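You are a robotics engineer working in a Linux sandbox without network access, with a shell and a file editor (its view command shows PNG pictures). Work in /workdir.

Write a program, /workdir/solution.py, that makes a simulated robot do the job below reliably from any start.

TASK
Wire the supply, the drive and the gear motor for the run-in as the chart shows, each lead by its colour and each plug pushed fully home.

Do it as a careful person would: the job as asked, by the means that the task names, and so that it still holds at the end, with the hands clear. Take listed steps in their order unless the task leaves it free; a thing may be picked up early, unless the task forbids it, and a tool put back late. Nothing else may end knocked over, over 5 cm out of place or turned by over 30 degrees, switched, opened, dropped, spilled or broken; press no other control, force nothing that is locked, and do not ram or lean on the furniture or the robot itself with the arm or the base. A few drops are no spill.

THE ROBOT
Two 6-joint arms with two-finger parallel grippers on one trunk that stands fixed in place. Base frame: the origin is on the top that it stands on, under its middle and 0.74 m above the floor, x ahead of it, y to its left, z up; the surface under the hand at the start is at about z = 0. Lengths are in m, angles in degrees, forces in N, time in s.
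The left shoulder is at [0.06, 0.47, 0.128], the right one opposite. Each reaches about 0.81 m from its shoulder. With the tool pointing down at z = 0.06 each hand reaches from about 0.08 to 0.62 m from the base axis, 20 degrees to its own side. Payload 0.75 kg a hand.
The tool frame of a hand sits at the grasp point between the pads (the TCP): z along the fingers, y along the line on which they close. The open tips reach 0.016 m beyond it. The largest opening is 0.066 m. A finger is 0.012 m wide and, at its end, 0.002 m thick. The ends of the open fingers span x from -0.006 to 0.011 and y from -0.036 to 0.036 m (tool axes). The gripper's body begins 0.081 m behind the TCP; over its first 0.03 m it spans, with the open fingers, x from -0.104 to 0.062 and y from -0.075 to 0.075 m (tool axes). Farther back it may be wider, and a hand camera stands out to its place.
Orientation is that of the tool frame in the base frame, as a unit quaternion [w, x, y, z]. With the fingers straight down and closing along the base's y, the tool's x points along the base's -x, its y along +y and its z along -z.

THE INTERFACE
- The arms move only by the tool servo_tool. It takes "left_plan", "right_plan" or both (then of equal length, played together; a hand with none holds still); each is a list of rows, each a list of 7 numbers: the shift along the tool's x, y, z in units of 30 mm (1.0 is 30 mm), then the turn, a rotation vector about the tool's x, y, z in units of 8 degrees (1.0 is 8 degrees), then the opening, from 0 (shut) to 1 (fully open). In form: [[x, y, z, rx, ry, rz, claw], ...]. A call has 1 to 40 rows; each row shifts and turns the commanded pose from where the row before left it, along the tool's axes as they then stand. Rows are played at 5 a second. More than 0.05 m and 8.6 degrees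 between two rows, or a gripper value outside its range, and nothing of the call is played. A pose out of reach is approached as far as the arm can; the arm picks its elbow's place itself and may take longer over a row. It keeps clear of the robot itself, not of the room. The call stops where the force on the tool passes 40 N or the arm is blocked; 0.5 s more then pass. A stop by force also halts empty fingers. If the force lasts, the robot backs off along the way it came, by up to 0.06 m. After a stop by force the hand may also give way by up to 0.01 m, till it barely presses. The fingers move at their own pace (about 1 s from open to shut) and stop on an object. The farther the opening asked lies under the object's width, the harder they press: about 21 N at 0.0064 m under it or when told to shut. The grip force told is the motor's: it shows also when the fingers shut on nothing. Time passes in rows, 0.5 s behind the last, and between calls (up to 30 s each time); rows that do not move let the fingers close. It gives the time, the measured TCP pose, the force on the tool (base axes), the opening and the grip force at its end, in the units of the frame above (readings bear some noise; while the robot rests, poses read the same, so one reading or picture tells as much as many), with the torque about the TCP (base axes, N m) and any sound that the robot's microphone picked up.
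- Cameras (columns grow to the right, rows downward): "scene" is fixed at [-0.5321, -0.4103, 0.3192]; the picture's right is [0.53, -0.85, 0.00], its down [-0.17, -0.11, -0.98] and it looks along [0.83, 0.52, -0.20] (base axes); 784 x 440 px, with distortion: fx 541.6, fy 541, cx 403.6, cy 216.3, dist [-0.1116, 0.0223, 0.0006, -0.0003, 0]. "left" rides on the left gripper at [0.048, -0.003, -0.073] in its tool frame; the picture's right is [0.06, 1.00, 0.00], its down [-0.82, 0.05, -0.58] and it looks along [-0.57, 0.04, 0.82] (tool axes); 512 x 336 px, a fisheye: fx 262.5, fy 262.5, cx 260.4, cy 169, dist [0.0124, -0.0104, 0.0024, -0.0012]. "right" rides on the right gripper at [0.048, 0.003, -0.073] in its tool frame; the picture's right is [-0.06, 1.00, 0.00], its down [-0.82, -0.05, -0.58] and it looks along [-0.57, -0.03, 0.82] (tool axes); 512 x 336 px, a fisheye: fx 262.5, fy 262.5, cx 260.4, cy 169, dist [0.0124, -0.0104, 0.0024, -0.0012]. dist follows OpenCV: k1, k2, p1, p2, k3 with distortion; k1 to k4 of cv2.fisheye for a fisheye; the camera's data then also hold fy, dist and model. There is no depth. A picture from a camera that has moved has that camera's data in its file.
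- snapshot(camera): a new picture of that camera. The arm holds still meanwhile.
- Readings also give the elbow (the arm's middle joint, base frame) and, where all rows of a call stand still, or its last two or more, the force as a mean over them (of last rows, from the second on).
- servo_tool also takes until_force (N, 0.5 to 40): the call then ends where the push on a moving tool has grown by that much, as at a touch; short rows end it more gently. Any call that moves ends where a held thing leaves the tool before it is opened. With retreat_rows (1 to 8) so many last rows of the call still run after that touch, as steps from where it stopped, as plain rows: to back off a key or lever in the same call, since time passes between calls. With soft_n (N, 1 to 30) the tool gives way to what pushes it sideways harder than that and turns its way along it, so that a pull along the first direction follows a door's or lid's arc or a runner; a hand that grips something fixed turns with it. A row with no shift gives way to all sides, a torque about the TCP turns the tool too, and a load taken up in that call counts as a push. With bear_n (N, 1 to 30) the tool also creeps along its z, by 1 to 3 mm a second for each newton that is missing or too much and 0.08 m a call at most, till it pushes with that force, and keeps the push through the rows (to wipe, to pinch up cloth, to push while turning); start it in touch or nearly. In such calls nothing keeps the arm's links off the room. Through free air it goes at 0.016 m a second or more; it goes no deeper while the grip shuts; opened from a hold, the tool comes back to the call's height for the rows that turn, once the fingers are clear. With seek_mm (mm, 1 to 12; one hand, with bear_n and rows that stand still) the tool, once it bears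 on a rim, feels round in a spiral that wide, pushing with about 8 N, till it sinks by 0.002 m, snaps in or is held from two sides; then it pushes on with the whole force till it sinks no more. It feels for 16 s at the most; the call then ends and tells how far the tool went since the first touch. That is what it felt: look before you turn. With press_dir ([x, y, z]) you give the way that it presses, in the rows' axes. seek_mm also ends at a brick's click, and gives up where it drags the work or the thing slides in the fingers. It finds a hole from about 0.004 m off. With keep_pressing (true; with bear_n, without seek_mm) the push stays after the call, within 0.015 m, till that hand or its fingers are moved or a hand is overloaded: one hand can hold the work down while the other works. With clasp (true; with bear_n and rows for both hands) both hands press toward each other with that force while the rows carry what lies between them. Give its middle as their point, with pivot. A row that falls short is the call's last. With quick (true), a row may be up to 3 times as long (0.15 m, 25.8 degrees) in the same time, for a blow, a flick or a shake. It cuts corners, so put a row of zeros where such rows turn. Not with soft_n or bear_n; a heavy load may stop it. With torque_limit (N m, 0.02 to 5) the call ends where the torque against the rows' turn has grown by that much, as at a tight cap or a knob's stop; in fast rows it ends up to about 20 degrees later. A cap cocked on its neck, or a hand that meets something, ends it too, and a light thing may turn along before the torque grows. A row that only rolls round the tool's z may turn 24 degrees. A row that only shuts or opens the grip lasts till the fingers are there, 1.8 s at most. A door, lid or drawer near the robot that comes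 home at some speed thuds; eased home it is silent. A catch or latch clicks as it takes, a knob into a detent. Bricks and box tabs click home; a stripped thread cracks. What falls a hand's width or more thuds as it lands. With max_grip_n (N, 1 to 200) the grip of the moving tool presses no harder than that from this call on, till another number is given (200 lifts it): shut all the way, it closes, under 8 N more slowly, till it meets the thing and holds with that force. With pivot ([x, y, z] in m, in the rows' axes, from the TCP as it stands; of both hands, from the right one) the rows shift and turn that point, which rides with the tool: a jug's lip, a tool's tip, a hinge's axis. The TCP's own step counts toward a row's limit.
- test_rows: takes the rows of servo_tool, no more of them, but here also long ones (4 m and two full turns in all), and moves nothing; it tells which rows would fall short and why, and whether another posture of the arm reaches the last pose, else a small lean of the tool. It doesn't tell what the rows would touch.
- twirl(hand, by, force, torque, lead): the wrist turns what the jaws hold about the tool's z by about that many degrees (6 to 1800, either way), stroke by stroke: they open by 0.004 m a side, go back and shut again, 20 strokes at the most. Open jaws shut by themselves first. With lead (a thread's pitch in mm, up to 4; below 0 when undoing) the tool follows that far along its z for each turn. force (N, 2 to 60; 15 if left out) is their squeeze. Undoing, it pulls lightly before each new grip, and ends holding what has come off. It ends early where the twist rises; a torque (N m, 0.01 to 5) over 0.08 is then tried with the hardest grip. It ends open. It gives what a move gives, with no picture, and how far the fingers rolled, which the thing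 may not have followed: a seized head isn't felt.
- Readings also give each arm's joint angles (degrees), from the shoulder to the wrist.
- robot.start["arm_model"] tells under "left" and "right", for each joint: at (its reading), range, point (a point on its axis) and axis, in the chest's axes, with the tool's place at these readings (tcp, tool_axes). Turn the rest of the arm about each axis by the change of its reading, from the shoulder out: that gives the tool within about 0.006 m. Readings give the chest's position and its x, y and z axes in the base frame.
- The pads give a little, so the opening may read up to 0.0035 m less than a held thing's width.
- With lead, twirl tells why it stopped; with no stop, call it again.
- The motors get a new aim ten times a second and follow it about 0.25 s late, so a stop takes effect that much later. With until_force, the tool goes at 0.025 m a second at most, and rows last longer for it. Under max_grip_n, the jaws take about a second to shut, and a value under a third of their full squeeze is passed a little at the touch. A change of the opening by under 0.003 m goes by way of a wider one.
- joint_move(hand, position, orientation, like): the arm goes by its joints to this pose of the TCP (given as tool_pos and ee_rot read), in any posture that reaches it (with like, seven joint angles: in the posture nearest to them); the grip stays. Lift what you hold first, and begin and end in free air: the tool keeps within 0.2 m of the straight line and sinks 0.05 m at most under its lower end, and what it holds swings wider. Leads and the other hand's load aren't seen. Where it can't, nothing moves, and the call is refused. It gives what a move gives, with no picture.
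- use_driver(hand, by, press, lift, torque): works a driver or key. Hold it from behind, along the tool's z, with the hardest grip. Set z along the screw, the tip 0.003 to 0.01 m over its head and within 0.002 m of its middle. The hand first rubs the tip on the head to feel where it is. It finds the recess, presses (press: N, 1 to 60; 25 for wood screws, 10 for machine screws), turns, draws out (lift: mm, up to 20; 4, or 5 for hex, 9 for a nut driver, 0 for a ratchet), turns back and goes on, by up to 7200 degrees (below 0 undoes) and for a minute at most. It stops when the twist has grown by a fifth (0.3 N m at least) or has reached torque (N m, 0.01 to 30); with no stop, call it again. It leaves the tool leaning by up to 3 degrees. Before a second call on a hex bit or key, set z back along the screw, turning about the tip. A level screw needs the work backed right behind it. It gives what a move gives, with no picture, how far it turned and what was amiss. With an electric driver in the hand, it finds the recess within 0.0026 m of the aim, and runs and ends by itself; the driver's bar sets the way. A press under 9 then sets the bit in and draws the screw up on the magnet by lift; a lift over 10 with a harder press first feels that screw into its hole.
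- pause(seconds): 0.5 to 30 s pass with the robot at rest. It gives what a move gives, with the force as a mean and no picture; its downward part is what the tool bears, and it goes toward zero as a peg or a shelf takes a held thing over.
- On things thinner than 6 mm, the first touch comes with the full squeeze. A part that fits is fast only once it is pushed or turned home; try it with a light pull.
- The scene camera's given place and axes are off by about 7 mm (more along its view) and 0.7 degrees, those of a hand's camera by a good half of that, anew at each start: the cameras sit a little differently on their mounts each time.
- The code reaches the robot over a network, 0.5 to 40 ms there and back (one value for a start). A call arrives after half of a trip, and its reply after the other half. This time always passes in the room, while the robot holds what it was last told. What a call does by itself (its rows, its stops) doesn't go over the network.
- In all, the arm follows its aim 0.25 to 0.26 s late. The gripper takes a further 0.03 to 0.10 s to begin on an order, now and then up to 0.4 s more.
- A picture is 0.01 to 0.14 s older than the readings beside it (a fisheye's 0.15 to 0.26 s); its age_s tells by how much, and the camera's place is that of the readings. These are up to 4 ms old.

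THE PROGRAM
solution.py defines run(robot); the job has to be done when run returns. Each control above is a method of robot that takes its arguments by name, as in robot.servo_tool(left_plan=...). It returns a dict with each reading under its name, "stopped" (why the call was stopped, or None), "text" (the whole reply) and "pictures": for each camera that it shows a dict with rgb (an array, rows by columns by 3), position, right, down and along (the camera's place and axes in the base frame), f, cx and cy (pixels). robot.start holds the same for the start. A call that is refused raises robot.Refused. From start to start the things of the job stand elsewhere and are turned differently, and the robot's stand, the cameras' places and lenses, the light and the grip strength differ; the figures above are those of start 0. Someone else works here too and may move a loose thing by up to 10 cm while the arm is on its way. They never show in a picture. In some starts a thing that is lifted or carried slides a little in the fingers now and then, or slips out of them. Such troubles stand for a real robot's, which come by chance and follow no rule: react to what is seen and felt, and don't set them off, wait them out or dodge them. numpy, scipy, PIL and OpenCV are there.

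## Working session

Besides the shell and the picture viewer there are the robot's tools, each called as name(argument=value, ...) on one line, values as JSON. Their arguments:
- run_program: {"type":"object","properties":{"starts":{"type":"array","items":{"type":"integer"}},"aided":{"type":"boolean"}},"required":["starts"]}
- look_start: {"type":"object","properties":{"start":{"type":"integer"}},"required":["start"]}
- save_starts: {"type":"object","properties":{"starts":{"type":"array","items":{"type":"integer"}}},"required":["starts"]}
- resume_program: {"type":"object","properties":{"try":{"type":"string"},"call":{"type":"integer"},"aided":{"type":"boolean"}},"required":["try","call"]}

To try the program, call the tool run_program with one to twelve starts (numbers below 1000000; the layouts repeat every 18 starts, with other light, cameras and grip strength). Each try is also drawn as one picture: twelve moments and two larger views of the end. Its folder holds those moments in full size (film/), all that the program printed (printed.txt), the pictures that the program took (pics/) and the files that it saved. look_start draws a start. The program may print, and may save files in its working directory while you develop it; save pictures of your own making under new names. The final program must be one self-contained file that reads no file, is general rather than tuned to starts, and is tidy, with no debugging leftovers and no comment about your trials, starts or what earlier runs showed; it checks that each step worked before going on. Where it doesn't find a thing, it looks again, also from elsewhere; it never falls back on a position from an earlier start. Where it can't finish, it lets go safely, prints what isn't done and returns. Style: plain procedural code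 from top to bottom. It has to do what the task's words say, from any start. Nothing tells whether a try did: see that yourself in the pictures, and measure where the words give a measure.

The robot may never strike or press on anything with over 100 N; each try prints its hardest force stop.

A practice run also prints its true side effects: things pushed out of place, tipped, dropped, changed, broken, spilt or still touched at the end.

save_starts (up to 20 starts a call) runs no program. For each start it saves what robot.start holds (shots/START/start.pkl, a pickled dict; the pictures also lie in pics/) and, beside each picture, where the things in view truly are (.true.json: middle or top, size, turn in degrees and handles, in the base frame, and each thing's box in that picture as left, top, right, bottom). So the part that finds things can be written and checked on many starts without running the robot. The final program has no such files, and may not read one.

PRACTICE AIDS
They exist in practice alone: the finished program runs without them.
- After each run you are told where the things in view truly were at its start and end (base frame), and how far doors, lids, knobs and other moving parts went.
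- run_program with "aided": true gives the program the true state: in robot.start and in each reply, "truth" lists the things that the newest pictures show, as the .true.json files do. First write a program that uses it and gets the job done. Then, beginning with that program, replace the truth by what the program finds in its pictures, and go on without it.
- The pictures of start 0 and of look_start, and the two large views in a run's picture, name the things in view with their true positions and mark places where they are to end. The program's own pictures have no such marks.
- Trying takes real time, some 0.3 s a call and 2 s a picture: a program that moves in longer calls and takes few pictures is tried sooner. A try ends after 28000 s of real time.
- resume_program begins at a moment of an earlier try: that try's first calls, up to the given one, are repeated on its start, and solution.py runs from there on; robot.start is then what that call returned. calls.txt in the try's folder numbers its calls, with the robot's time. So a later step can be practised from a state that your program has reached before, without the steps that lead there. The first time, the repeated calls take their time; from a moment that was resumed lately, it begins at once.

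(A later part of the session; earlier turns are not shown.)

look_start(start=11)

```text
time: 0.0
left_tool_pos: [0.3274, 0.1368, 0.2539]
left_ee_rot: [-0.003, 0.001, 1.0, 0.005]
left_wrist_force: [-0.7, 0.0, -0.2]
left_ft_torque: [-0.01, -0.01, -0.01]
left_opening: 0.0663
left_grasp_force: 0.0
left_joint angles: [51.3, 14.7, 0.0, 65.6, -0.1, 100.4, 51.2]
left_elbow: [0.145, 0.3639, 0.4029]
right_tool_pos: [0.333, -0.1186, 0.2533]
right_ee_rot: [-0.003, 0.0, 1.0, -0.004]
right_wrist_force: [0.1, -0.1, 0.2]
right_ft_torque: [-0.04, 0.0, 0.03]
right_opening: 0.0659
right_grasp_force: 0.0
right_joint angles: [52.1, 18.9, 0.0, 59.4, 0.1, 102.3, 52.0]
right_elbow: [0.1531, -0.3466, 0.3925]
chest position: [-0.0, 0.0002, 0.128]
chest axes: [[1.0, -0.0004, 0.0], [0.0004, 1.0, 0.0], [0.0, 0.0, 1.0]]
pictures: runs/002_start11/pics/000_scene.png, runs/002_start11/pics/000_right.png, runs/002_start11/pics/000_left.png
```

```bash
cd /workdir; python3 -c "
import cv2,numpy as np
ims=[]
for i in [11,3,6,17]:
    ims.append(np.hstack([cv2.imread(f'shots/{i}/pics/000_{c}.png') for c in ['left','right']]))
cv2.imwrite('v/h.png',np.vstack(ims))
"
```

```text
(no output)
```

View /workdir/v/h.png

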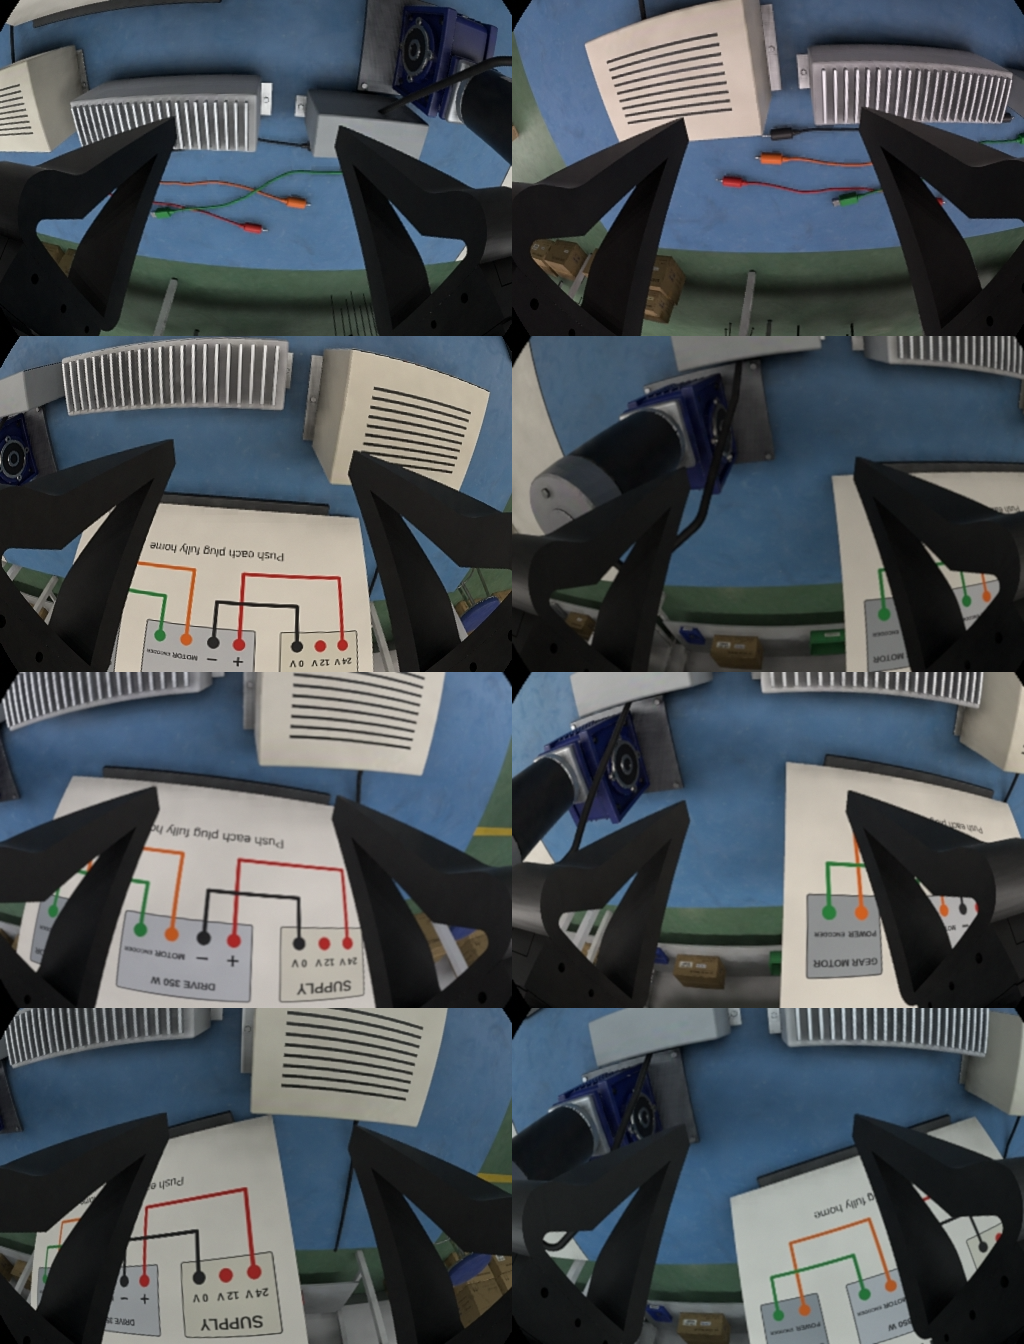

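```bash
cd /workdir; mkdir -p dev; cat > dev/base.py <<'EOF'
import numpy as np, cv2, pickle, os, time
from scipy.spatial.transform import Rotation as Rot
np.set_printoptions(precision=4, suppress=True, linewidth=200)

def qmat(q):
    return Rot.from_quat([q[1], q[2], q[3], q[0]]).as_matrix()
def pose(r, h):
    return np.array(r[h + '_tool_pos'], float), qmat(r[h + '_ee_rot'])
DOWN = np.diag([-1., 1., -1.])
def ori(yaw, pitch=0., roll=0.):
    # yaw: heading of tool -x ; pitch>0: fingers lean toward the heading
    return Rot.from_euler('ZYX', [yaw, -pitch, roll], degrees=True).as_matrix() @ DOWN
def rows_between(p0, R0, p1, R1, claw, step=0.03, astep=8.0, n=None):
    rv = Rot.from_matrix(R0.T @ R1).as_rotvec()
    if n is None:
        n = int(max(1, np.ceil(np.linalg.norm(p1 - p0) / step), np.ceil(np.degrees(np.linalg.norm(rv)) / astep)))
    rows = []; R = R0.copy(); dR = Rot.from_rotvec(rv / n).as_matrix()
    for i in range(n):
        rows.append([*(R.T @ (p1 - p0) / n / 0.03), *(np.degrees(rv) / n / 8), claw]); R = R @ dR
    return [[float(x) for x in r] for r in rows]
def err(r, h, p, R):
    pm, Rm = pose(r, h)
    return 'dp %s drot %s F %s' % (np.round((pm - p) * 1000, 1), np.round(np.degrees(Rot.from_matrix(Rm @ R.T).as_rotvec()), 2), r[h + '_wrist_force'])
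EOF
cat > dev/e1.py <<'EOF'
def run(robot):
    print(os.getcwd(), os.listdir('.'), os.path.exists('/workdir/dev/base.py'))
    print([a for a in dir(robot) if not a.startswith('_')])
    r = robot.start
    print([ (t['name']) for t in r.get('truth', [])])
    log = []
    h = 'left'
    r = robot.servo_tool(left_plan=[[0,0,0,0,0,0,1]])
    print(r['text']); print(r.keys(), r['pictures'].keys())
    for i in range(3):
        r = robot.servo_tool(left_plan=[[0,0,0,0,0,0,1]]); print(r['time'], r['left_tool_pos'])
    # right hand away
    p, R = pose(r, 'right')
    r = robot.servo_tool(right_plan=rows_between(p, R, np.array([0.15,-0.28,0.26]), ori(0), 1)); print(err(r,'right',np.array([0.15,-0.28,0.26]), ori(0)))
    for (pt, Rt, cl) in [([0.17,0.1,0.25], ori(0), 1), ([0.17,0.05,0.12], ori(0), 1), ([0.18,0.05,0.06], ori(0), 1), ([0.20,0.05,0.05], ori(0), 0.23), ([0.18,-0.02,0.06], ori(0,20), 1),([0.18,0.22,0.06], ori(0,20), 1), ([0.18,0.3,0.06], ori(90), 1), ([0.18,0.3,0.03], ori(90), 0.5)]:
        pt = np.array(pt)
        p, R = pose(r, h)
        r = robot.servo_tool(left_plan=rows_between(p, R, pt, Rt, cl))
        print(r['time'], r['stopped'], err(r, h, pt, Rt), r['left_joint angles'], list(r['pictures']))
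        r = robot.servo_tool(left_plan=[[0,0,0,0,0,0,cl]]*2)
        print(r['time'], r['stopped'], err(r, h, pt, Rt))
        s = robot.snapshot(camera='left')
        log.append(s)
    print(s['text'], s.keys())
    pickle.dump(log, open('log.pkl', 'wb'))
EOF
cat dev/base.py dev/e1.py > solution.py
```

```text
(no output)
```

run_program(starts=[0], aided=true)

```text
start 0: the program ran to its end; ended at 25 s after 29 calls; force stops 0; side effects: none; picture: runs/003_start0/film.png
truly, at the start (base frame, m): red lead middle [0.143, 0.141, 0.003]; red plug middle [0.181, 0.318, 0.008], turned -11.0 degrees; red plug middle [0.112, -0.037, 0.008], turned 176.0 degrees; black lead middle [0.174, 0.03, 0.003]; black plug middle [0.19, 0.207, 0.008], turned -12.0 degrees; black plug middle [0.183, -0.149, 0.008], turned -175.0 degrees; orange lead middle [0.082, -0.028, 0.007]; orange plug middle [0.082, 0.145, 0.008], turned -176.0 degrees; orange plug middle [0.027, -0.196, 0.008], turned 172.0 degrees; green lead middle [0.073, -0.065, 0.003]; green plug middle [0.046, 0.112, 0.008], turned 8.0 degrees; green plug middle [0.097, -0.241, 0.008], turned -178.0 degrees; wiring chart middle [0.516, -0.015, 0.142], turned -109.0 degrees
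truly, at the end (base frame, m): red lead middle [0.143, 0.141, 0.003]; red plug middle [0.181, 0.318, 0.008], turned -11.0 degrees; red plug middle [0.112, -0.037, 0.008], turned 176.0 degrees; black lead middle [0.174, 0.03, 0.003]; black plug middle [0.19, 0.207, 0.008], turned -12.0 degrees; black plug middle [0.183, -0.149, 0.008], turned -175.0 degrees; orange lead middle [0.082, -0.028, 0.007]; orange plug middle [0.082, 0.145, 0.008], turned -176.0 degrees; orange plug middle [0.027, -0.196, 0.008], turned 172.0 degrees; green lead middle [0.073, -0.065, 0.003]; green plug middle [0.046, 0.112, 0.008], turned 8.0 degrees; green plug middle [0.097, -0.241, 0.008], turned -178.0 degrees
e: 0.1
right_joint angles: [50.0, 6.3, 0.0, 77.1, -0.1, 97.2, 49.9]
right_elbow: [0.1192, -0.399, 0.4196]
left joints allow a turn about the tool's z of: [230.0, -110.0]
chest position: [-0.0, -0.0, 0.1282]
chest axes: [[1.0, 0.0, 0.0], [0.0, 1.0, 0.0], [0.0, 0.0, 1.0]]
dict_keys(['stopped', 'text', 'time', 'left_tool_pos', 'left_ee_rot', 'left_wrist_force', 'left_mean force', 'left_ft_torque', 'left_opening', 'left_grasp_force', 'left_joint angles', 'left_elbow', 'right_tool_pos', 'right_ee_rot', 'right_wrist_force', 'right_mean force', 'right_ft_torque', 'right_opening', 'right_grasp_force', 'right_joint angles', 'right_elbow', "left joints allow a turn about the tool's z of", 'chest position', 'chest axes', 'truth', 'pictures']) dict_keys([])
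1.5 [0.2724, 0.1006, 0.2857]
2.2 [0.2724, 0.1006, 0.2857]
2.9 [0.2724, 0.1006, 0.2857]
dp [2.1 0.9 0.5] drot [ 0.23 -0.34  0.  ] F [1.5, 3.9, 2.9]
6.2 None dp [ 2.  -3.7 -6.6] drot [0.8  0.11 0.23] F [2.4, -8.1, 3.3] [73.4, 6.7, 0.0, 78.8, -0.1, 95.4, 73.5] []
7.1 None dp [ 1.4 -3.3 -7. ] drot [0.8  0.11 0.23] F [3.2, -8.7, 3.2]
8.6 None dp [ 1.1  2.8 14.7] drot [-1.38 -0.69 -0.23] F [1.9, -1.1, 2.0] [75.2, 14.8, 0.0, 88.3, -0.2, 75.3, 75.0] []
9.5 None dp [ 1.   2.4 13.8] drot [-1.49 -0.69 -0.23] F [0.2, -0.4, 1.9]
10.7 None dp [-2.3 -2.8  1.6] drot [-0.11 -0.11 -0.23] F [0.0, -0.6, 2.2] [74.5, 21.5, 0.0, 92.9, -0.1, 65.4, 74.3] []
11.6 None dp [-2.1 -2.7  0.9] drot [-0.11 -0.11 -0.23] F [0.2, -1.7, 2.2]
12.8 None dp [ 0.1  2.8 -2.2] drot [0.46 0.34 0.11] F [-2.4, 3.9, 0.8] [71.4, 23.2, 0.0, 93.0, 0.2, 64.3, 71.4] []
13.8 None dp [ 0.2  2.7 -2.3] drot [0.46 0.34 0.11] F [-1.1, 3.6, 1.3]
14.9 None dp [-0.5  1.6 -3. ] drot [-0.06  0.42  0.34] F [-0.8, 8.5, 0.6] [83.8, 32.2, 0.0, 78.3, -21.0, 68.8, 91.7] []
15.8 None dp [ 0.3  0.9 -2.3] drot [0.05 0.19 0.36] F [-0.4, 8.9, 0.0]
17.9 None dp [-1.  -2.6 -3.7] drot [ 0.58  0.08 -0.01] F [0.2, -6.1, -0.4] [78.7, -6.3, 0.0, 135.2, -25.8, 50.5, 95.0] []
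18.8 None dp [-1.5 -1.4 -4. ] drot [0.7  0.08 0.01] F [0.7, -6.9, -1.3]
21.8 None dp [-3.9 -7.8  4. ] drot [-1.7   0.73 -2.27] F [-12.7, -13.4, 3.7] [55.4, -18.7, 0.0, 142.7, 1.9, 55.0, 142.1] []
22.7 None dp [-3.7 -6.8  3.8] drot [-1.7   0.73 -1.78] F [-13.3, -11.6, 4.2]
23.6 None dp [7.4 5.2 3.8] drot [-0.08 -1.38  1.46] F [0.5, -0.9, 3.9] [53.3, -14.8, 0.0, 146.6, -1.4, 47.3, 145.7] []
24.5 None dp [7.3 5.9 2.9] drot [-0.   -1.46  1.62] F [0.5, -1.0, 4.5]
taken dict_keys(['stopped', 'text', 'taken', 'truth', 'pictures'])
```

```bash
cd /workdir; ls -R runs/003_start0 | head -50; head -12 runs/003_start0/printed.txt; cat runs/003_start0/calls.txt | head; python3 -c "
import cv2,numpy as np,glob
f=sorted(glob.glob('runs/003_start0/pics/*left.png'))[-8:]
print(f)
ims=[cv2.imread(x) for x in f]
cv2.imwrite('v/h.png',np.vstack([np.hstack(ims[j*3:j*3+3]+[ims[0]*0]*(3-len(ims[j*3:j*3+3]))) for j in range(3)]))
"
```

```text
runs/003_start0:
calls.txt
film
film.png
log.pkl
pics
printed.txt
solution.py

runs/003_start0/film:
00_0s.png
01_0s.png
02_6s.png
03_6s.png
04_12s.png
05_12s.png
06_18s.png
07_18s.png
08_24s.png
09_24s.png
10_25s.png
11_25s.png

runs/003_start0/pics:
000_left.json
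000_left.png
000_right.json
000_right.png
000_scene.json
000_scene.png
009_left.json
009_left.png
012_left.json
012_left.png
016_left.json
016_left.png
019_left.json
019_left.png
022_left.json
022_left.png
026_left.json
026_left.png
029_left.json
029_left.png
033_left.json
033_left.png
/workdir/runs/003_start0 ['.link', 'solution.py', 'printed.txt', 'pics'] True
['Refused', 'start']
['red lead', 'red plug', 'red plug', 'black lead', 'black plug', 'black plug', 'orange lead', 'orange plug', 'orange plug', 'green lead', 'green plug', 'green plug', 'wiring chart']
time: 0.8
left_tool_pos: [0.2724, 0.1006, 0.2856]
left_ee_rot: [-0.003, 0.001, 1.0, 0.006]
left_wrist_force: [-1.5, 2.3, -2.0]
left_mean force: [-0.84, 1.27, -1.39]
left_ft_torque: [-0.16, -0.07, 0.0]
left_opening: 0.0659
left_grasp_force: 0.0
left_joint angles: [60.1, 16.3, 0.0, 57.1, 0.0, 107.4, 60.0]
1 0.8 s servo_tool
2 1.5 s servo_tool
3 2.2 s servo_tool
4 2.9 s servo_tool
5 4.8 s servo_tool
6 6.2 s servo_tool
7 7.1 s servo_tool
8 7.1 s snapshot
9 8.6 s servo_tool
10 9.5 s servo_tool
['runs/003_start0/pics/009_left.png', 'runs/003_start0/pics/012_left.png', 'runs/003_start0/pics/016_left.png', 'runs/003_start0/pics/019_left.png', 'runs/003_start0/pics/022_left.png', 'runs/003_start0/pics/026_left.png', 'runs/003_start0/pics/029_left.png', 'runs/003_start0/pics/033_left.png']
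```

View /workdir/v/h.png

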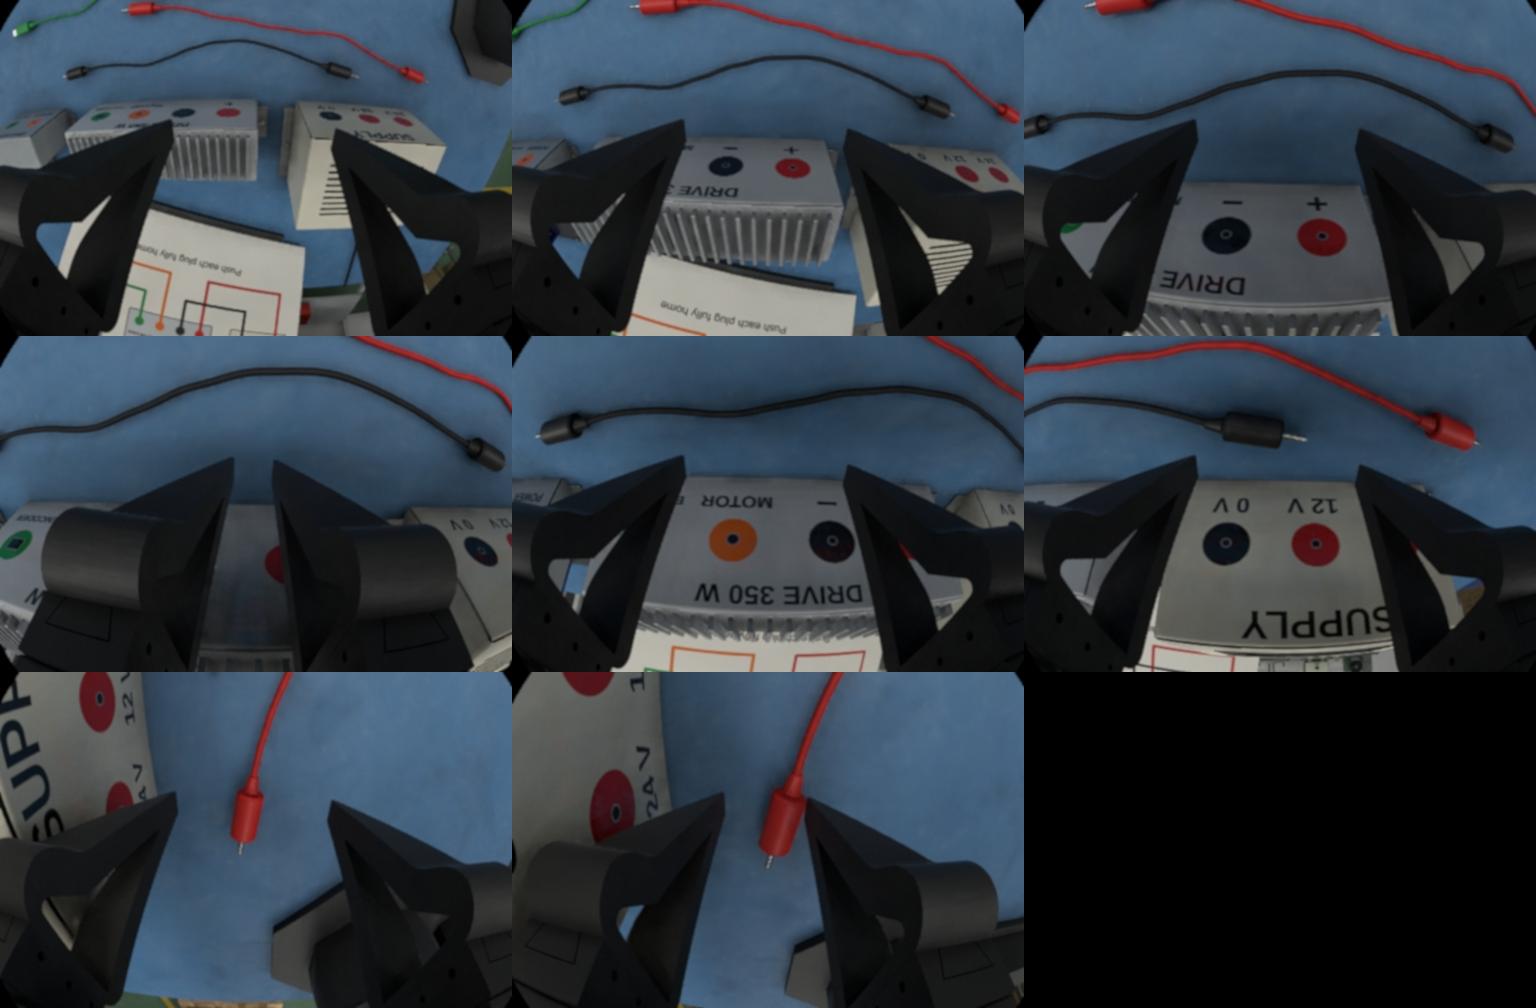

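```bash
cd /workdir; cat >> dev/base.py <<'EOF'
class Arm:
    def __init__(s, robot, h):
        s.robot = robot; s.h = h; s.r = robot.start; s.p, s.R = pose(s.r, h); s.claw = 1.; s.log = []
    def go(s, p=None, R=None, claw=None, step=0.03, n=None, hold=0, **kw):
        p = s.p if p is None else np.array(p, float); R = s.R if R is None else R
        if claw is not None: s.claw = claw
        rows = rows_between(s.p, s.R, p, R, s.claw, step, n=n) + [[0,0,0,0,0,0,s.claw]] * hold
        s.r = s.robot.servo_tool(**{s.h + '_plan': rows}, **kw)
        s.p, s.R = p, R
        s.log.append((p.copy(), R.copy(), {k: v for k, v in s.r.items() if k != 'pictures'}))
        return s.r
    def e(s):
        return '%.1f %s %s q %s' % (s.r['time'], s.r['stopped'], err(s.r, s.h, s.p, s.R), s.r[s.h + '_joint angles'])
    def fix(s, p, R=None, n=3):
        p = np.array(p, float); R = s.R if R is None else R
        s.go(p, R, hold=1)
        for i in range(n):
            pm, Rm = pose(s.r, s.h)
            s.go(s.p + (p - pm), R @ Rm.T @ s.R, hold=1)
EOF
cat > dev/e2.py <<'EOF'
def run(robot):
    L = Arm(robot, 'left'); Rr = Arm(robot, 'right')
    snaps = []
    def snap(c):
        s = robot.snapshot(camera=c); snaps.append((c, s, L.r, Rr.r))
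    print(robot.test_rows(left_plan=[[0,0,0,0,0,0,1]])['text'])
    print(robot.test_rows(left_plan=rows_between(L.p, L.R, np.array([0.13,0.358,0.01]), ori(95), 1, n=1))['text'])
    print(robot.test_rows(left_plan=rows_between(L.p, L.R, np.array([0.13,0.358,0.01]), ori(95, -20), 1, n=1))['text'])
    print(robot.test_rows(left_plan=rows_between(L.p, L.R, np.array([0.13,0.358,0.01]), ori(-85), 1, n=1))['text'])
    Rr.go([0.15,-0.2,0.26], ori(0))
    L.go([0.17,0.1,0.25], ori(0), 0.23)
    # right camera looks at the left gripper from the side
    Rr.go([0.17,-0.1,0.22], ori(90, 50)); print(Rr.e()); snap('right')
    L.go(R=ori(90)); snap('right')
    L.go(claw=1, hold=4); snap('right')
    L.go(R=ori(0), claw=0.23)
    Rr.go([0.15,-0.2,0.2], ori(0))
    L.go([0.18,0.05,0.06], ori(0), hold=2); print(L.e())
    for ax in range(3):
        for sg, n in ((1, 8), (-1, 16), (1, 8)):
            for i in range(n):
                L.go(L.p + np.eye(3)[ax] * sg * 0.002); print(ax, sg, L.e())
    L.go([0.17,0.2,0.2], claw=1)
    Rr.go([0.12,-0.24,0.12], ori(-90)); Rr.go([0.097,-0.241,0.04], ori(-90), hold=2); snap('right')
    Rr.go([0.097,-0.24,0.04], ori(0), hold=2); snap('right')
    Rr.go([0.09,-0.22,0.1], ori(-90)); Rr.go([0.03,-0.196,0.04], ori(-90), hold=2); snap('right')
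    Rr.go([0.12,-0.22,0.1], ori(0)); Rr.go([0.19,-0.22,0.05], ori(0, 20), hold=2); snap('right')
    Rr.go([0.19,-0.08,0.05], ori(0, 20), hold=2); snap('right')
    Rr.go([0.19,-0.15,0.04], ori(0, 0), hold=2); snap('right')
    pickle.dump((L.log, Rr.log, snaps), open('log.pkl', 'wb'))
EOF
cat dev/base.py dev/e2.py > solution.py
cat > dev/mont.py <<'EOF'
import cv2,numpy as np,glob,sys
def mont(files, out='v/h.png', cols=3, scale=1):
    ims=[cv2.imread(x) if isinstance(x,str) else x for x in files]
    H=max(i.shape[0] for i in ims); W=max(i.shape[1] for i in ims)
    ims=[cv2.copyMakeBorder(i,0,H-i.shape[0],0,W-i.shape[1],0) for i in ims]
    while len(ims)%cols: ims.append(ims[0]*0)
    m=np.vstack([np.hstack(ims[j:j+cols]) for j in range(0,len(ims),cols)])
    if scale!=1: m=cv2.resize(m,None,fx=scale,fy=scale,interpolation=cv2.INTER_CUBIC if scale>1 else cv2.INTER_AREA)
    cv2.imwrite(out,m)
if __name__=='__main__':
    f=[x for x in sorted(glob.glob(sys.argv[1]+'/pics/*.png')) if '/000_' not in x]
    if len(sys.argv)>2: f=eval('f['+sys.argv[2]+']')
    print([x.split('/')[-1] for x in f]); mont(f, cols=int(sys.argv[3]) if len(sys.argv)>3 else 3)
EOF
```

```text
(no output)
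```

run_program(starts=[0], aided=true)

```text
start 0: the program ran to its end; ended at 109 s after 127 calls; force stops 2, the hardest at 45 N; side effects: none; picture: runs/004_start0/film.png
truly, at the start (base frame, m): red lead middle [0.143, 0.141, 0.003]; red plug middle [0.181, 0.318, 0.008], turned -11.0 degrees; red plug middle [0.112, -0.037, 0.008], turned 176.0 degrees; black lead middle [0.174, 0.03, 0.003]; black plug middle [0.19, 0.207, 0.008], turned -12.0 degrees; black plug middle [0.183, -0.149, 0.008], turned -175.0 degrees; orange lead middle [0.082, -0.028, 0.007]; orange plug middle [0.082, 0.145, 0.008], turned -176.0 degrees; orange plug middle [0.027, -0.196, 0.008], turned 172.0 degrees; green lead middle [0.073, -0.065, 0.003]; green plug middle [0.046, 0.112, 0.008], turned 8.0 degrees; green plug middle [0.097, -0.241, 0.008], turned -178.0 degrees; wiring chart middle [0.516, -0.015, 0.142], turned -109.0 degrees
truly, at the end (base frame, m): red lead middle [0.143, 0.141, 0.003]; red plug middle [0.181, 0.318, 0.008], turned -11.0 degrees; red plug middle [0.112, -0.037, 0.008], turned 176.0 degrees; black lead middle [0.174, 0.03, 0.003]; black plug middle [0.19, 0.207, 0.008], turned -12.0 degrees; black plug middle [0.183, -0.149, 0.008], turned -175.0 degrees; orange lead middle [0.082, -0.028, 0.007]; orange plug middle [0.082, 0.145, 0.008], turned -176.0 degrees; orange plug middle [0.027, -0.196, 0.008], turned 172.0 degrees; green lead middle [0.073, -0.065, 0.003]; green plug middle [0.046, 0.112, 0.008], turned 8.0 degrees; green plug middle [0.097, -0.241, 0.008], turned -178.0 degrees; wiring chart middle [0.516, -0.015, 0.142], turned -109.0 degrees
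[74.2, 21.5, 0.0, 92.6, -0.4, 67.0, 74.5]
2 -1 75.0 None dp [ 0.3  0.1 -3.3] drot [ 0.69 -0.23  0.23] F [2.2, -6.8, 0.5] q [74.2, 21.5, 0.0, 92.7, -0.4, 66.5, 74.5]
2 -1 75.7 None dp [ 0.3 -0.4 -1.5] drot [ 0.57 -0.23  0.23] F [1.1, -4.8, 0.8] q [74.2, 21.5, 0.0, 92.7, -0.4, 66.3, 74.5]
2 -1 76.4 None dp [ 0.5 -0.7 -0.2] drot [ 0.46 -0.34  0.23] F [1.5, -4.9, 1.4] q [74.2, 21.5, 0.0, 92.9, -0.4, 65.9, 74.5]
2 -1 77.1 None dp [ 0.6 -1.1  1.4] drot [ 0.23 -0.34  0.23] F [1.3, -4.3, 1.2] q [74.2, 21.5, 0.0, 93.0, -0.4, 65.6, 74.5]
2 -1 77.8 None dp [ 0.5 -0.7  1.4] drot [ 0.11 -0.34  0.23] F [0.8, -3.8, 1.4] q [74.2, 21.5, 0.0, 93.4, -0.4, 65.1, 74.5]
2 -1 78.6 None dp [ 0.7 -1.2  3.3] drot [-0.11 -0.46  0.23] F [0.2, -3.0, 2.6] q [74.2, 21.5, 0.0, 93.4, -0.4, 64.9, 74.5]
2 -1 79.3 None dp [ 0.5 -0.8  4.1] drot [-0.23 -0.46  0.23] F [1.7, -2.8, 1.4] q [74.2, 21.5, 0.0, 93.7, -0.4, 64.6, 74.5]
2 -1 80.0 None dp [ 0.9 -1.7  5.6] drot [-0.34 -0.57  0.23] F [-0.6, -1.7, 3.2] q [74.2, 21.5, 0.0, 93.7, -0.4, 64.3, 74.5]
2 -1 80.7 None dp [ 1. -2.  7.] drot [-0.57 -0.46  0.23] F [-0.1, -1.4, 3.8] q [74.2, 21.5, 0.0, 93.8, -0.4, 64.0, 74.5]
2 -1 81.4 None dp [ 0.9 -1.7  6.9] drot [-0.57 -0.57  0.23] F [-0.3, -1.7, 2.8] q [74.2, 21.6, 0.0, 94.2, -0.4, 63.5, 74.5]
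2 -1 82.1 None dp [ 1.2 -1.6  6.6] drot [-0.57 -0.57  0.23] F [1.2, -0.9, 4.4] q [74.1, 21.8, 0.0, 94.3, -0.4, 63.1, 74.5]
2 -1 82.9 None dp [ 0.9 -2.   6.5] drot [-0.57 -0.57  0.23] F [0.0, -1.5, 3.3] q [74.1, 22.0, 0.0, 94.4, -0.4, 62.9, 74.5]
2 1 83.6 None dp [ 0.9 -1.9  4.3] drot [-0.57 -0.46  0.23] F [-0.8, 1.5, 0.1] q [74.1, 22.1, 0.0, 94.4, -0.4, 62.9, 74.5]
2 1 84.3 None dp [ 0.6 -0.8  2.4] drot [-0.34 -0.57  0.23] F [-0.5, 3.2, 1.1] q [74.1, 22.1, 0.0, 94.4, -0.4, 63.1, 74.5]
2 1 85.0 None dp [ 0.7 -0.1  0.2] drot [ 0.   -0.46  0.23] F [-1.9, 3.1, -1.1] q [74.1, 22.1, 0.0, 94.4, -0.4, 63.4, 74.5]
2 1 85.7 None dp [ 0.4  1.3 -1.8] drot [ 0.34 -0.34  0.23] F [-1.0, 2.5, -1.3] q [74.1, 22.1, 0.0, 94.4, -0.4, 63.8, 74.5]
2 1 86.4 None dp [-0.1  2.4 -3.5] drot [ 0.69 -0.23  0.23] F [-1.5, 3.6, -1.2] q [74.1, 22.1, 0.0, 94.3, -0.4, 64.2, 74.5]
2 1 87.2 None dp [-0.3  2.9 -5.3] drot [ 0.8  -0.23  0.23] F [-0.3, 4.2, -3.1] q [74.1, 22.1, 0.0, 94.3, -0.4, 64.4, 74.5]
2 1 87.9 None dp [-0.2  2.6 -6.1] drot [ 1.03 -0.11  0.34] F [-0.9, 4.2, -3.0] q [74.1, 22.1, 0.0, 94.0, -0.4, 64.8, 74.5]
2 1 88.6 None dp [-0.2  3.2 -7.6] drot [ 1.26 -0.11  0.23] F [-0.7, 3.5, -2.5] q [74.1, 22.1, 0.0, 93.9, -0.4, 65.1, 74.5]
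```

```bash
cd /workdir; head -14 runs/004_start0/printed.txt | cut -c1-600; python3 dev/mont.py runs/004_start0; python3 - <<'EOF'
import pickle,numpy as np
Ll,Rl,sn=pickle.load(open('runs/004_start0/log.pkl','rb'))
for p,R,r in Rl:
    print(p,r['right_tool_pos'],r['stopped'],r['right_wrist_force'],r['right_joint angles'])
for p,R,r in Ll[:6]:
    print(p,r['left_tool_pos'],r['stopped'],r['left_wrist_force'])
print([r['text'][:600] for p,R,r in Rl+Ll if r['stopped']][0])
EOF
```

```text
every row is in reach
left hand would fall short: row 1 (row 1: the arm would meet the robot's body; short by 0.021 m and 5.0 degrees; no clear posture reaches the last pose from here; it does with the tool turned by [10.0, 11.0, 0.0] degrees about the base axes)
left hand would fall short: row 1 (row 1: the arm would meet the robot's body; short by 0.049 m and 12.0 degrees; no clear posture reaches the last pose from here)
left hand would fall short: row 1 (row 1: the arm would meet the robot's body; short by 0.014 m and 3.0 degrees; no clear posture reaches the last pose from here; it does with the tool turned by [10.0, 11.0, 0.0] degrees about the base axes)
6.3 None dp [-2.3 -1.   6.2] drot [ 0.63 -0.97  0.35] F [1.1, 0.4, 4.7] q [63.6, -20.7, 0.0, 125.5, 37.7, 33.5, -51.2]
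19.7 None dp [1.5 0.6 7.1] drot [-0.57 -0.46  0.11] F [0.7, -0.8, 2.7] q [74.0, 20.3, 0.0, 93.7, -0.3, 65.3, 74.2]
0 1 20.4 None dp [-0.6  0.7  6.2] drot [-0.46 -0.46  0.11] F [-1.1, 2.0, 1.8] q [74.0, 20.4, 0.0, 93.7, -0.3, 65.3, 74.2]
0 1 21.1 None dp [-0.8  1.5  4.5] drot [-0.34 -0.34  0.23] F [-2.2, 6.1, -1.1] q [73.8, 20.6, 0.0, 93.7, -0.3, 65.3, 74.1]
0 1 21.9 None dp [-0.8  1.9  4.4] drot [-0.23 -0.34  0.23] F [-3.0, 8.2, -1.0] q [73.5, 20.7, 0.0, 93.5, -0.3, 65.5, 73.8]
0 1 22.7 None dp [-1.1  2.2  3.9] drot [-0.11 -0.46  0.23] F [-2.8, 6.0, 0.1] q [73.2, 20.9, 0.0, 93.4, -0.3, 65.5, 73.5]
0 1 23.4 None dp [-0.9  1.7  4. ] drot [-0.23 -0.46  0.23] F [-2.6, 7.2, 0.3] q [73.0, 21.0, 0.0, 93.2, -0.3, 65.5, 73.3]
0 1 24.1 None dp [-1.8  1.3  3.9] drot [-0.23 -0.46  0.23] F [-2.6, 7.9, -1.0] q [72.9, 21.1, 0.0, 93.0, -0.3, 65.5, 73.2]
0 1 24.8 None dp [-2.   1.2  3.8] drot [-0.23 -0.46  0.23] F [-3.5, 7.5, -0.4] q [72.7, 21.2, 0.0, 92.9, -0.3, 65.6, 73.0]
0 1 25.5 None dp [-1.4  1.8  3.9] drot [-0.23 -0.46  0.23] F [-3.1, 6.3, -0.4] q [72.3, 21.3, 0.0, 92.8, -0.3, 65.6, 72.6]
['009_right.png', '011_right.png', '014_right.png', '132_right.png', '135_right.png', '138_right.png', '142_right.png', '144_right.png', '146_right.png']
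[ 0.15 -0.2   0.26] [0.1516, -0.1981, 0.2588] None [2.2, 5.6, 4.0] [71.6, -13.2, 0.0, 98.5, -0.4, 95.2, 71.9]
[ 0.17 -0.1   0.22] [0.1677, -0.101, 0.2262] None [1.1, 0.4, 4.7] [63.6, -20.7, 0.0, 125.5, 37.7, 33.5, -51.2]
[ 0.15 -0.2   0.2 ] [0.1477, -0.2017, 0.1995] None [-2.1, -5.3, -3.9] [72.3, -14.5, 0.0, 111.0, -0.6, 83.1, 71.8]
[ 0.12 -0.24  0.12] [0.1218, -0.2381, 0.1182] None [2.5, 6.8, 1.0] [75.6, -18.1, 0.0, 130.4, -0.6, 68.0, 165.6]
[ 0.097 -0.241  0.04 ] [0.0995, -0.2375, 0.0441] None [0.6, 1.2, 3.9] [80.9, -11.1, 0.0, 140.4, -0.8, 49.7, 171.4]
[ 0.097 -0.24   0.04 ] [0.0984, -0.238, 0.042] None [-0.5, -3.3, 0.4] [81.2, -10.7, 0.0, 140.6, -0.7, 49.5, 81.9]
[ 0.09 -0.22  0.1 ] [0.0903, -0.2227, 0.0934] None [1.3, -0.3, -4.6] [83.7, -13.6, 0.0, 131.5, -0.9, 63.0, 174.2]
[ 0.03  -0.196  0.04 ] [0.0841, -0.2164, 0.0928] None [1.5, -2.2, 1.4] [85.2, -13.3, 0.0, 131.4, -0.9, 61.5, 175.7]
[ 0.12 -0.22  0.1 ] [0.1708, -0.2404, 0.1439] None [-1.1, -0.5, -5.0] [64.3, -16.6, 0.0, 123.9, -0.1, 73.6, 64.3]
[ 0.19 -0.22  0.05] [0.235, -0.2358, 0.1081] None [-19.1, -10.5, 30.7] [64.5, -13.9, 0.0, 131.0, -20.5, 54.4, 75.5]
[ 0.19 -0.08  0.05] [0.2351, -0.233, 0.109] stopped in row 2 (right hand): the force on the tool passed its limit at 45 N (the readings are from after the stop); the commanded pose is now the measured one [-0.4, 2.8, 1.8] [65.1, -13.3, 0.0, 130.4, -21.1, 55.0, 76.6]
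[ 0.19 -0.15  0.04] [0.2296, -0.2802, 0.1027] stopped in row 5 (right hand): the force on the tool passed its limit at 40 N (the readings are from after the stop); the commanded pose is now the measured one [-0.9, 0.1, -0.9] [48.9, -17.0, 0.0, 132.7, -1.0, 60.0, 41.8]
[0.17 0.1  0.25] [0.1733, 0.0962, 0.2425] None [3.2, -9.2, 3.1]
[0.17 0.1  0.25] [0.1707, 0.0977, 0.2427] None [0.9, -2.8, -2.4]
[0.17 0.1  0.25] [0.1706, 0.0978, 0.2431] None [1.5, -4.3, 0.8]
[0.17 0.1  0.25] [0.1704, 0.0979, 0.2434] None [1.5, -2.3, -1.4]
[0.18 0.05 0.06] [0.1815, 0.0506, 0.0671] None [0.7, -0.8, 2.7]
[0.182 0.05  0.06 ] [0.1814, 0.0507, 0.0662] None [-1.1, 2.0, 1.8]
time: 107.2
left_tool_pos: [0.1701, 0.1997, 0.1978]
left_ee_rot: [0.002, -0.004, 1.0, 0.004]
left_wrist_force: [0.1, -0.5, 0.8]
left_ft_torque: [0.14, 0.12, -0.01]
left_opening: 0.066
left_grasp_force: 0.1
left_joint angles: [68.1, -12.1, 0.0, 109.1, -0.3, 83.4, 68.4]
left_elbow: [0.0589, 0.473, 0.4369]
right_tool_pos: [0.2351, -0.233, 0.109]
right_ee_rot: [0.17, 0.005, 0.985, 0.012]
right_wrist_force: [-0.4, 2.8, 1.8]
right_ft_torque: [-0.18, 0.04, -0.09]
right_opening: 0.0645
right_grasp_force: 0.1
right_joint angles: [65.1, -13.3, 0.0, 130.4, -21.1, 55.0, 76.6]
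right_elbow: [0.0526, -0.4788
```

View /workdir/v/h.png

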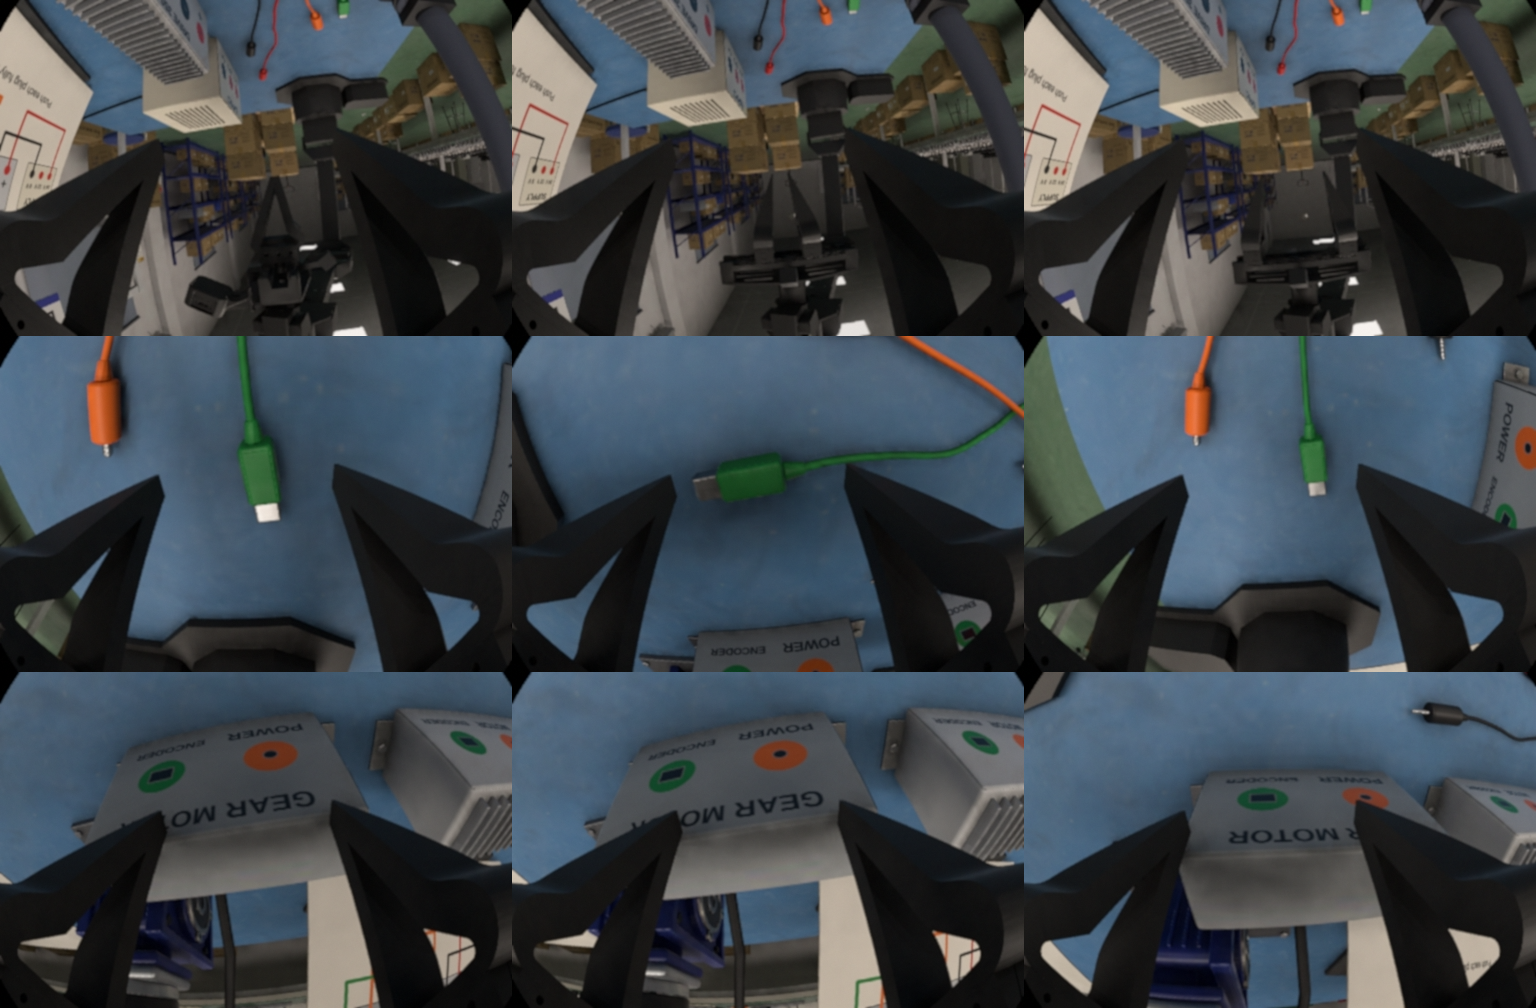

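```bash
cd /workdir; python3 - <<'EOF'
import pickle,numpy as np
Ll,Rl,sn=pickle.load(open('runs/004_start0/log.pkl','rb'))
r=Rl[7][2]
print(r['text'][560:]); print([k for k in r if 'left' not in k])
print(Rl[10][2]['text'][560:])
exec(open('dev/base.py').read())
s=pickle.load(open('shots/0/start.pkl','rb'))
def fk(m,q,chest):
    R=np.eye(3);t=np.zeros(3)
    for a,pt,ax,qq in zip(m['at'],m['point'],m['axis'],q):
        ax=np.array(ax); 
        if np.linalg.norm(ax)==0: continue
        Rj=Rot.from_rotvec(ax/np.linalg.norm(ax)*np.radians(qq-a)).as_matrix(); pt=np.array(pt)
        t=R@(pt-Rj@pt)+t; R=R@Rj
    return R@np.array(m['tcp'])+t+chest, R@np.array(m['tool_axes']).T
for h,L in(('left',Ll[::12]),('right',Rl)):
    for p,R,r in L:
        pf,Rf=fk(s['arm_model'][h],r[h+'_joint angles'],np.array(r['chest position']))
        print(h,err(r,h,pf,Rf))
m=s['arm_model']['left']
print(fk(m,[0,0,0,90,0,90,0],np.zeros(3)))
P=np.array(m['point']); print(np.linalg.norm(np.diff(P,axis=0),axis=1), np.linalg.norm(P[5]-m['tcp']))
for i in range(18):
    m=pickle.load(open(f'shots/{i}/start.pkl','rb'))['arm_model']
    print(fk(m['left'],[0,0,0,90,0,90,0],np.zeros(3))[0],fk(m['right'],[0,0,0,90,0,90,0],np.zeros(3))[0])
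EOF
```

```text
, 175.7]
right_elbow: [0.0593, -0.4792, 0.4316]
right hand out of reach, approached as far as the arm can: row 1 (row 1: joint 6 at its end (1 is at the shoulder); short by 0.017 m and 0.0 degrees)
right joints allow a turn about the tool's z of: [0.0, -350.0]
chest position: [-0.0, -0.0, 0.1282]
chest axes: [[1.0, 0.0, 0.0], [0.0, 1.0, 0.0], [0.0, 0.0, 1.0]]
['stopped', 'text', 'time', 'right_tool_pos', 'right_ee_rot', 'right_wrist_force', 'right_ft_torque', 'right_opening', 'right_grasp_force', 'right_joint angles', 'right_elbow', 'right hand out of reach, approached as far as the arm can', "right joints allow a turn about the tool's z of", 'chest position', 'chest axes', 'truth']
5.0, 76.6]
right_elbow: [0.0526, -0.4788, 0.4342]
right joints allow a turn about the tool's z of: [100.0, -250.0]
chest position: [-0.0, 0.0001, 0.1282]
chest axes: [[1.0, 0.0002, 0.0], [-0.0002, 1.0, 0.0], [0.0, 0.0, 1.0]]
stops so far: 1, the hardest at 45 N
stopped in row 2 (right hand): the force on the tool passed its limit at 45 N (the readings are from after the stop); the commanded pose is now the measured one
left dp [-0.3 -0.1 -0.6] drot [ 0.05 -0.   -0.08] F [3.2, -9.2, 3.1]
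left dp [-0.   0.1  0.1] drot [-0.03 -0.07  0.  ] F [-3.1, 6.3, -0.4]
left dp [-0.   0.1 -0.2] drot [ 0.09 -0.12  0.01] F [1.1, -5.2, 0.8]
left dp [-0.4  0.1 -0.2] drot [-0.01 -0.03 -0.09] F [-2.5, 5.6, -2.5]
left dp [-0.2  0.  -0.4] drot [ 0.   -0.01  0.06] F [-1.1, 4.6, -2.2]
left dp [-0.1  0.2 -0.6] drot [0.09 0.1  0.02] F [-2.0, 7.8, -1.0]
left dp [-0.2  0.  -0. ] drot [0.09 0.05 0.05] F [0.3, -2.3, -2.9]
left dp [0.  0.  0.1] drot [0.03 0.02 0.05] F [1.3, -4.3, 1.2]
left dp [-0.2 -0.2  0. ] drot [-0.05 -0.04 -0.04] F [-1.0, 2.5, -1.3]
right dp [-0.3  0.3  0. ] drot [0.02 0.04 0.15] F [2.2, 5.6, 4.0]
right dp [-0.2  0.  -0.4] drot [ 0.02 -0.05  0.07] F [1.1, 0.4, 4.7]
right dp [-0.1  0.3 -0.4] drot [ 0.03 -0.07 -0.06] F [-2.1, -5.3, -3.9]
right dp [ 0.3  0.1 -0.2] drot [-0.01 -0.02 -0.02] F [2.5, 6.8, 1.0]
right dp [ 0.1 -0.4 -0.3] drot [-0.04  0.11 -0.13] F [0.6, 1.2, 3.9]
right dp [0.5 0.  0. ] drot [-0.06 -0.03 -0.05] F [-0.5, -3.3, 0.4]
right dp [ 0.2 -0.1 -0.4] drot [0.05 0.05 0.13] F [1.3, -0.3, -4.6]
right dp [ 0.1 -0.1 -0.1] drot [0.03 0.01 0.12] F [1.5, -2.2, 1.4]
right dp [-0.   0.3  0.1] drot [ 0.05 -0.03  0.02] F [-1.1, -0.5, -5.0]
right dp [ 0.1 -0.3 -0.7] drot [-0.19 -0.09  0.  ] F [-19.1, -10.5, 30.7]
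right dp [ 0.2  0.1 -0.2] drot [-0.06  0.08 -0.04] F [-0.4, 2.8, 1.8]
right dp [-0.1 -0.  -0.6] drot [-0.16  0.02  0.05] F [-0.9, 0.1, -0.9]
(array([0.4197, 0.47  , 0.1003]), array([[-1.    , -0.0008,  0.0007],
       [-0.0008,  1.    , -0.0001],
       [-0.0007, -0.0001, -1.    ]]))
[0.048  0.     0.3059 0.2    0.1    0.1048] 0.19981513956655036
[0.4197 0.47   0.1003] [ 0.4197 -0.47    0.1003]
[0.4197 0.47   0.1003] [ 0.4196 -0.47    0.1004]
[0.4196 0.4699 0.1003] [ 0.4197 -0.47    0.1003]
[0.4196 0.47   0.1003] [ 0.4196 -0.47    0.1003]
[0.4196 0.47   0.1003] [ 0.4197 -0.47    0.1003]
[0.4197 0.47   0.1004] [ 0.4196 -0.47    0.1003]
[0.4197 0.4701 0.1003] [ 0.4197 -0.47    0.1003]
[0.4196 0.4699 0.1003] [ 0.4196 -0.47    0.1002]
[0.4197 0.47   0.1003] [ 0.4196 -0.47    0.1003]
[0.4196 0.4699 0.1002] [ 0.4196 -0.47    0.1003]
[0.4197 0.4701 0.1003] [ 0.4195 -0.47    0.1003]
[0.4196 0.47   0.1003] [ 0.4197 -0.4699  0.1003]
[0.4197 0.4701 0.1002] [ 0.4196 -0.47    0.1003]
[0.4196 0.47   0.1003] [ 0.4196 -0.47    0.1003]
[0.4196 0.4699 0.1003] [ 0.4196 -0.47    0.1002]
[0.4196 0.47   0.1003] [ 0.4196 -0.47    0.1003]
[0.4197 0.4699 0.1003] [ 0.4197 -0.47    0.1003]
[0.4196 0.47   0.1003] [ 0.4197 -0.4699  0.1003]
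```

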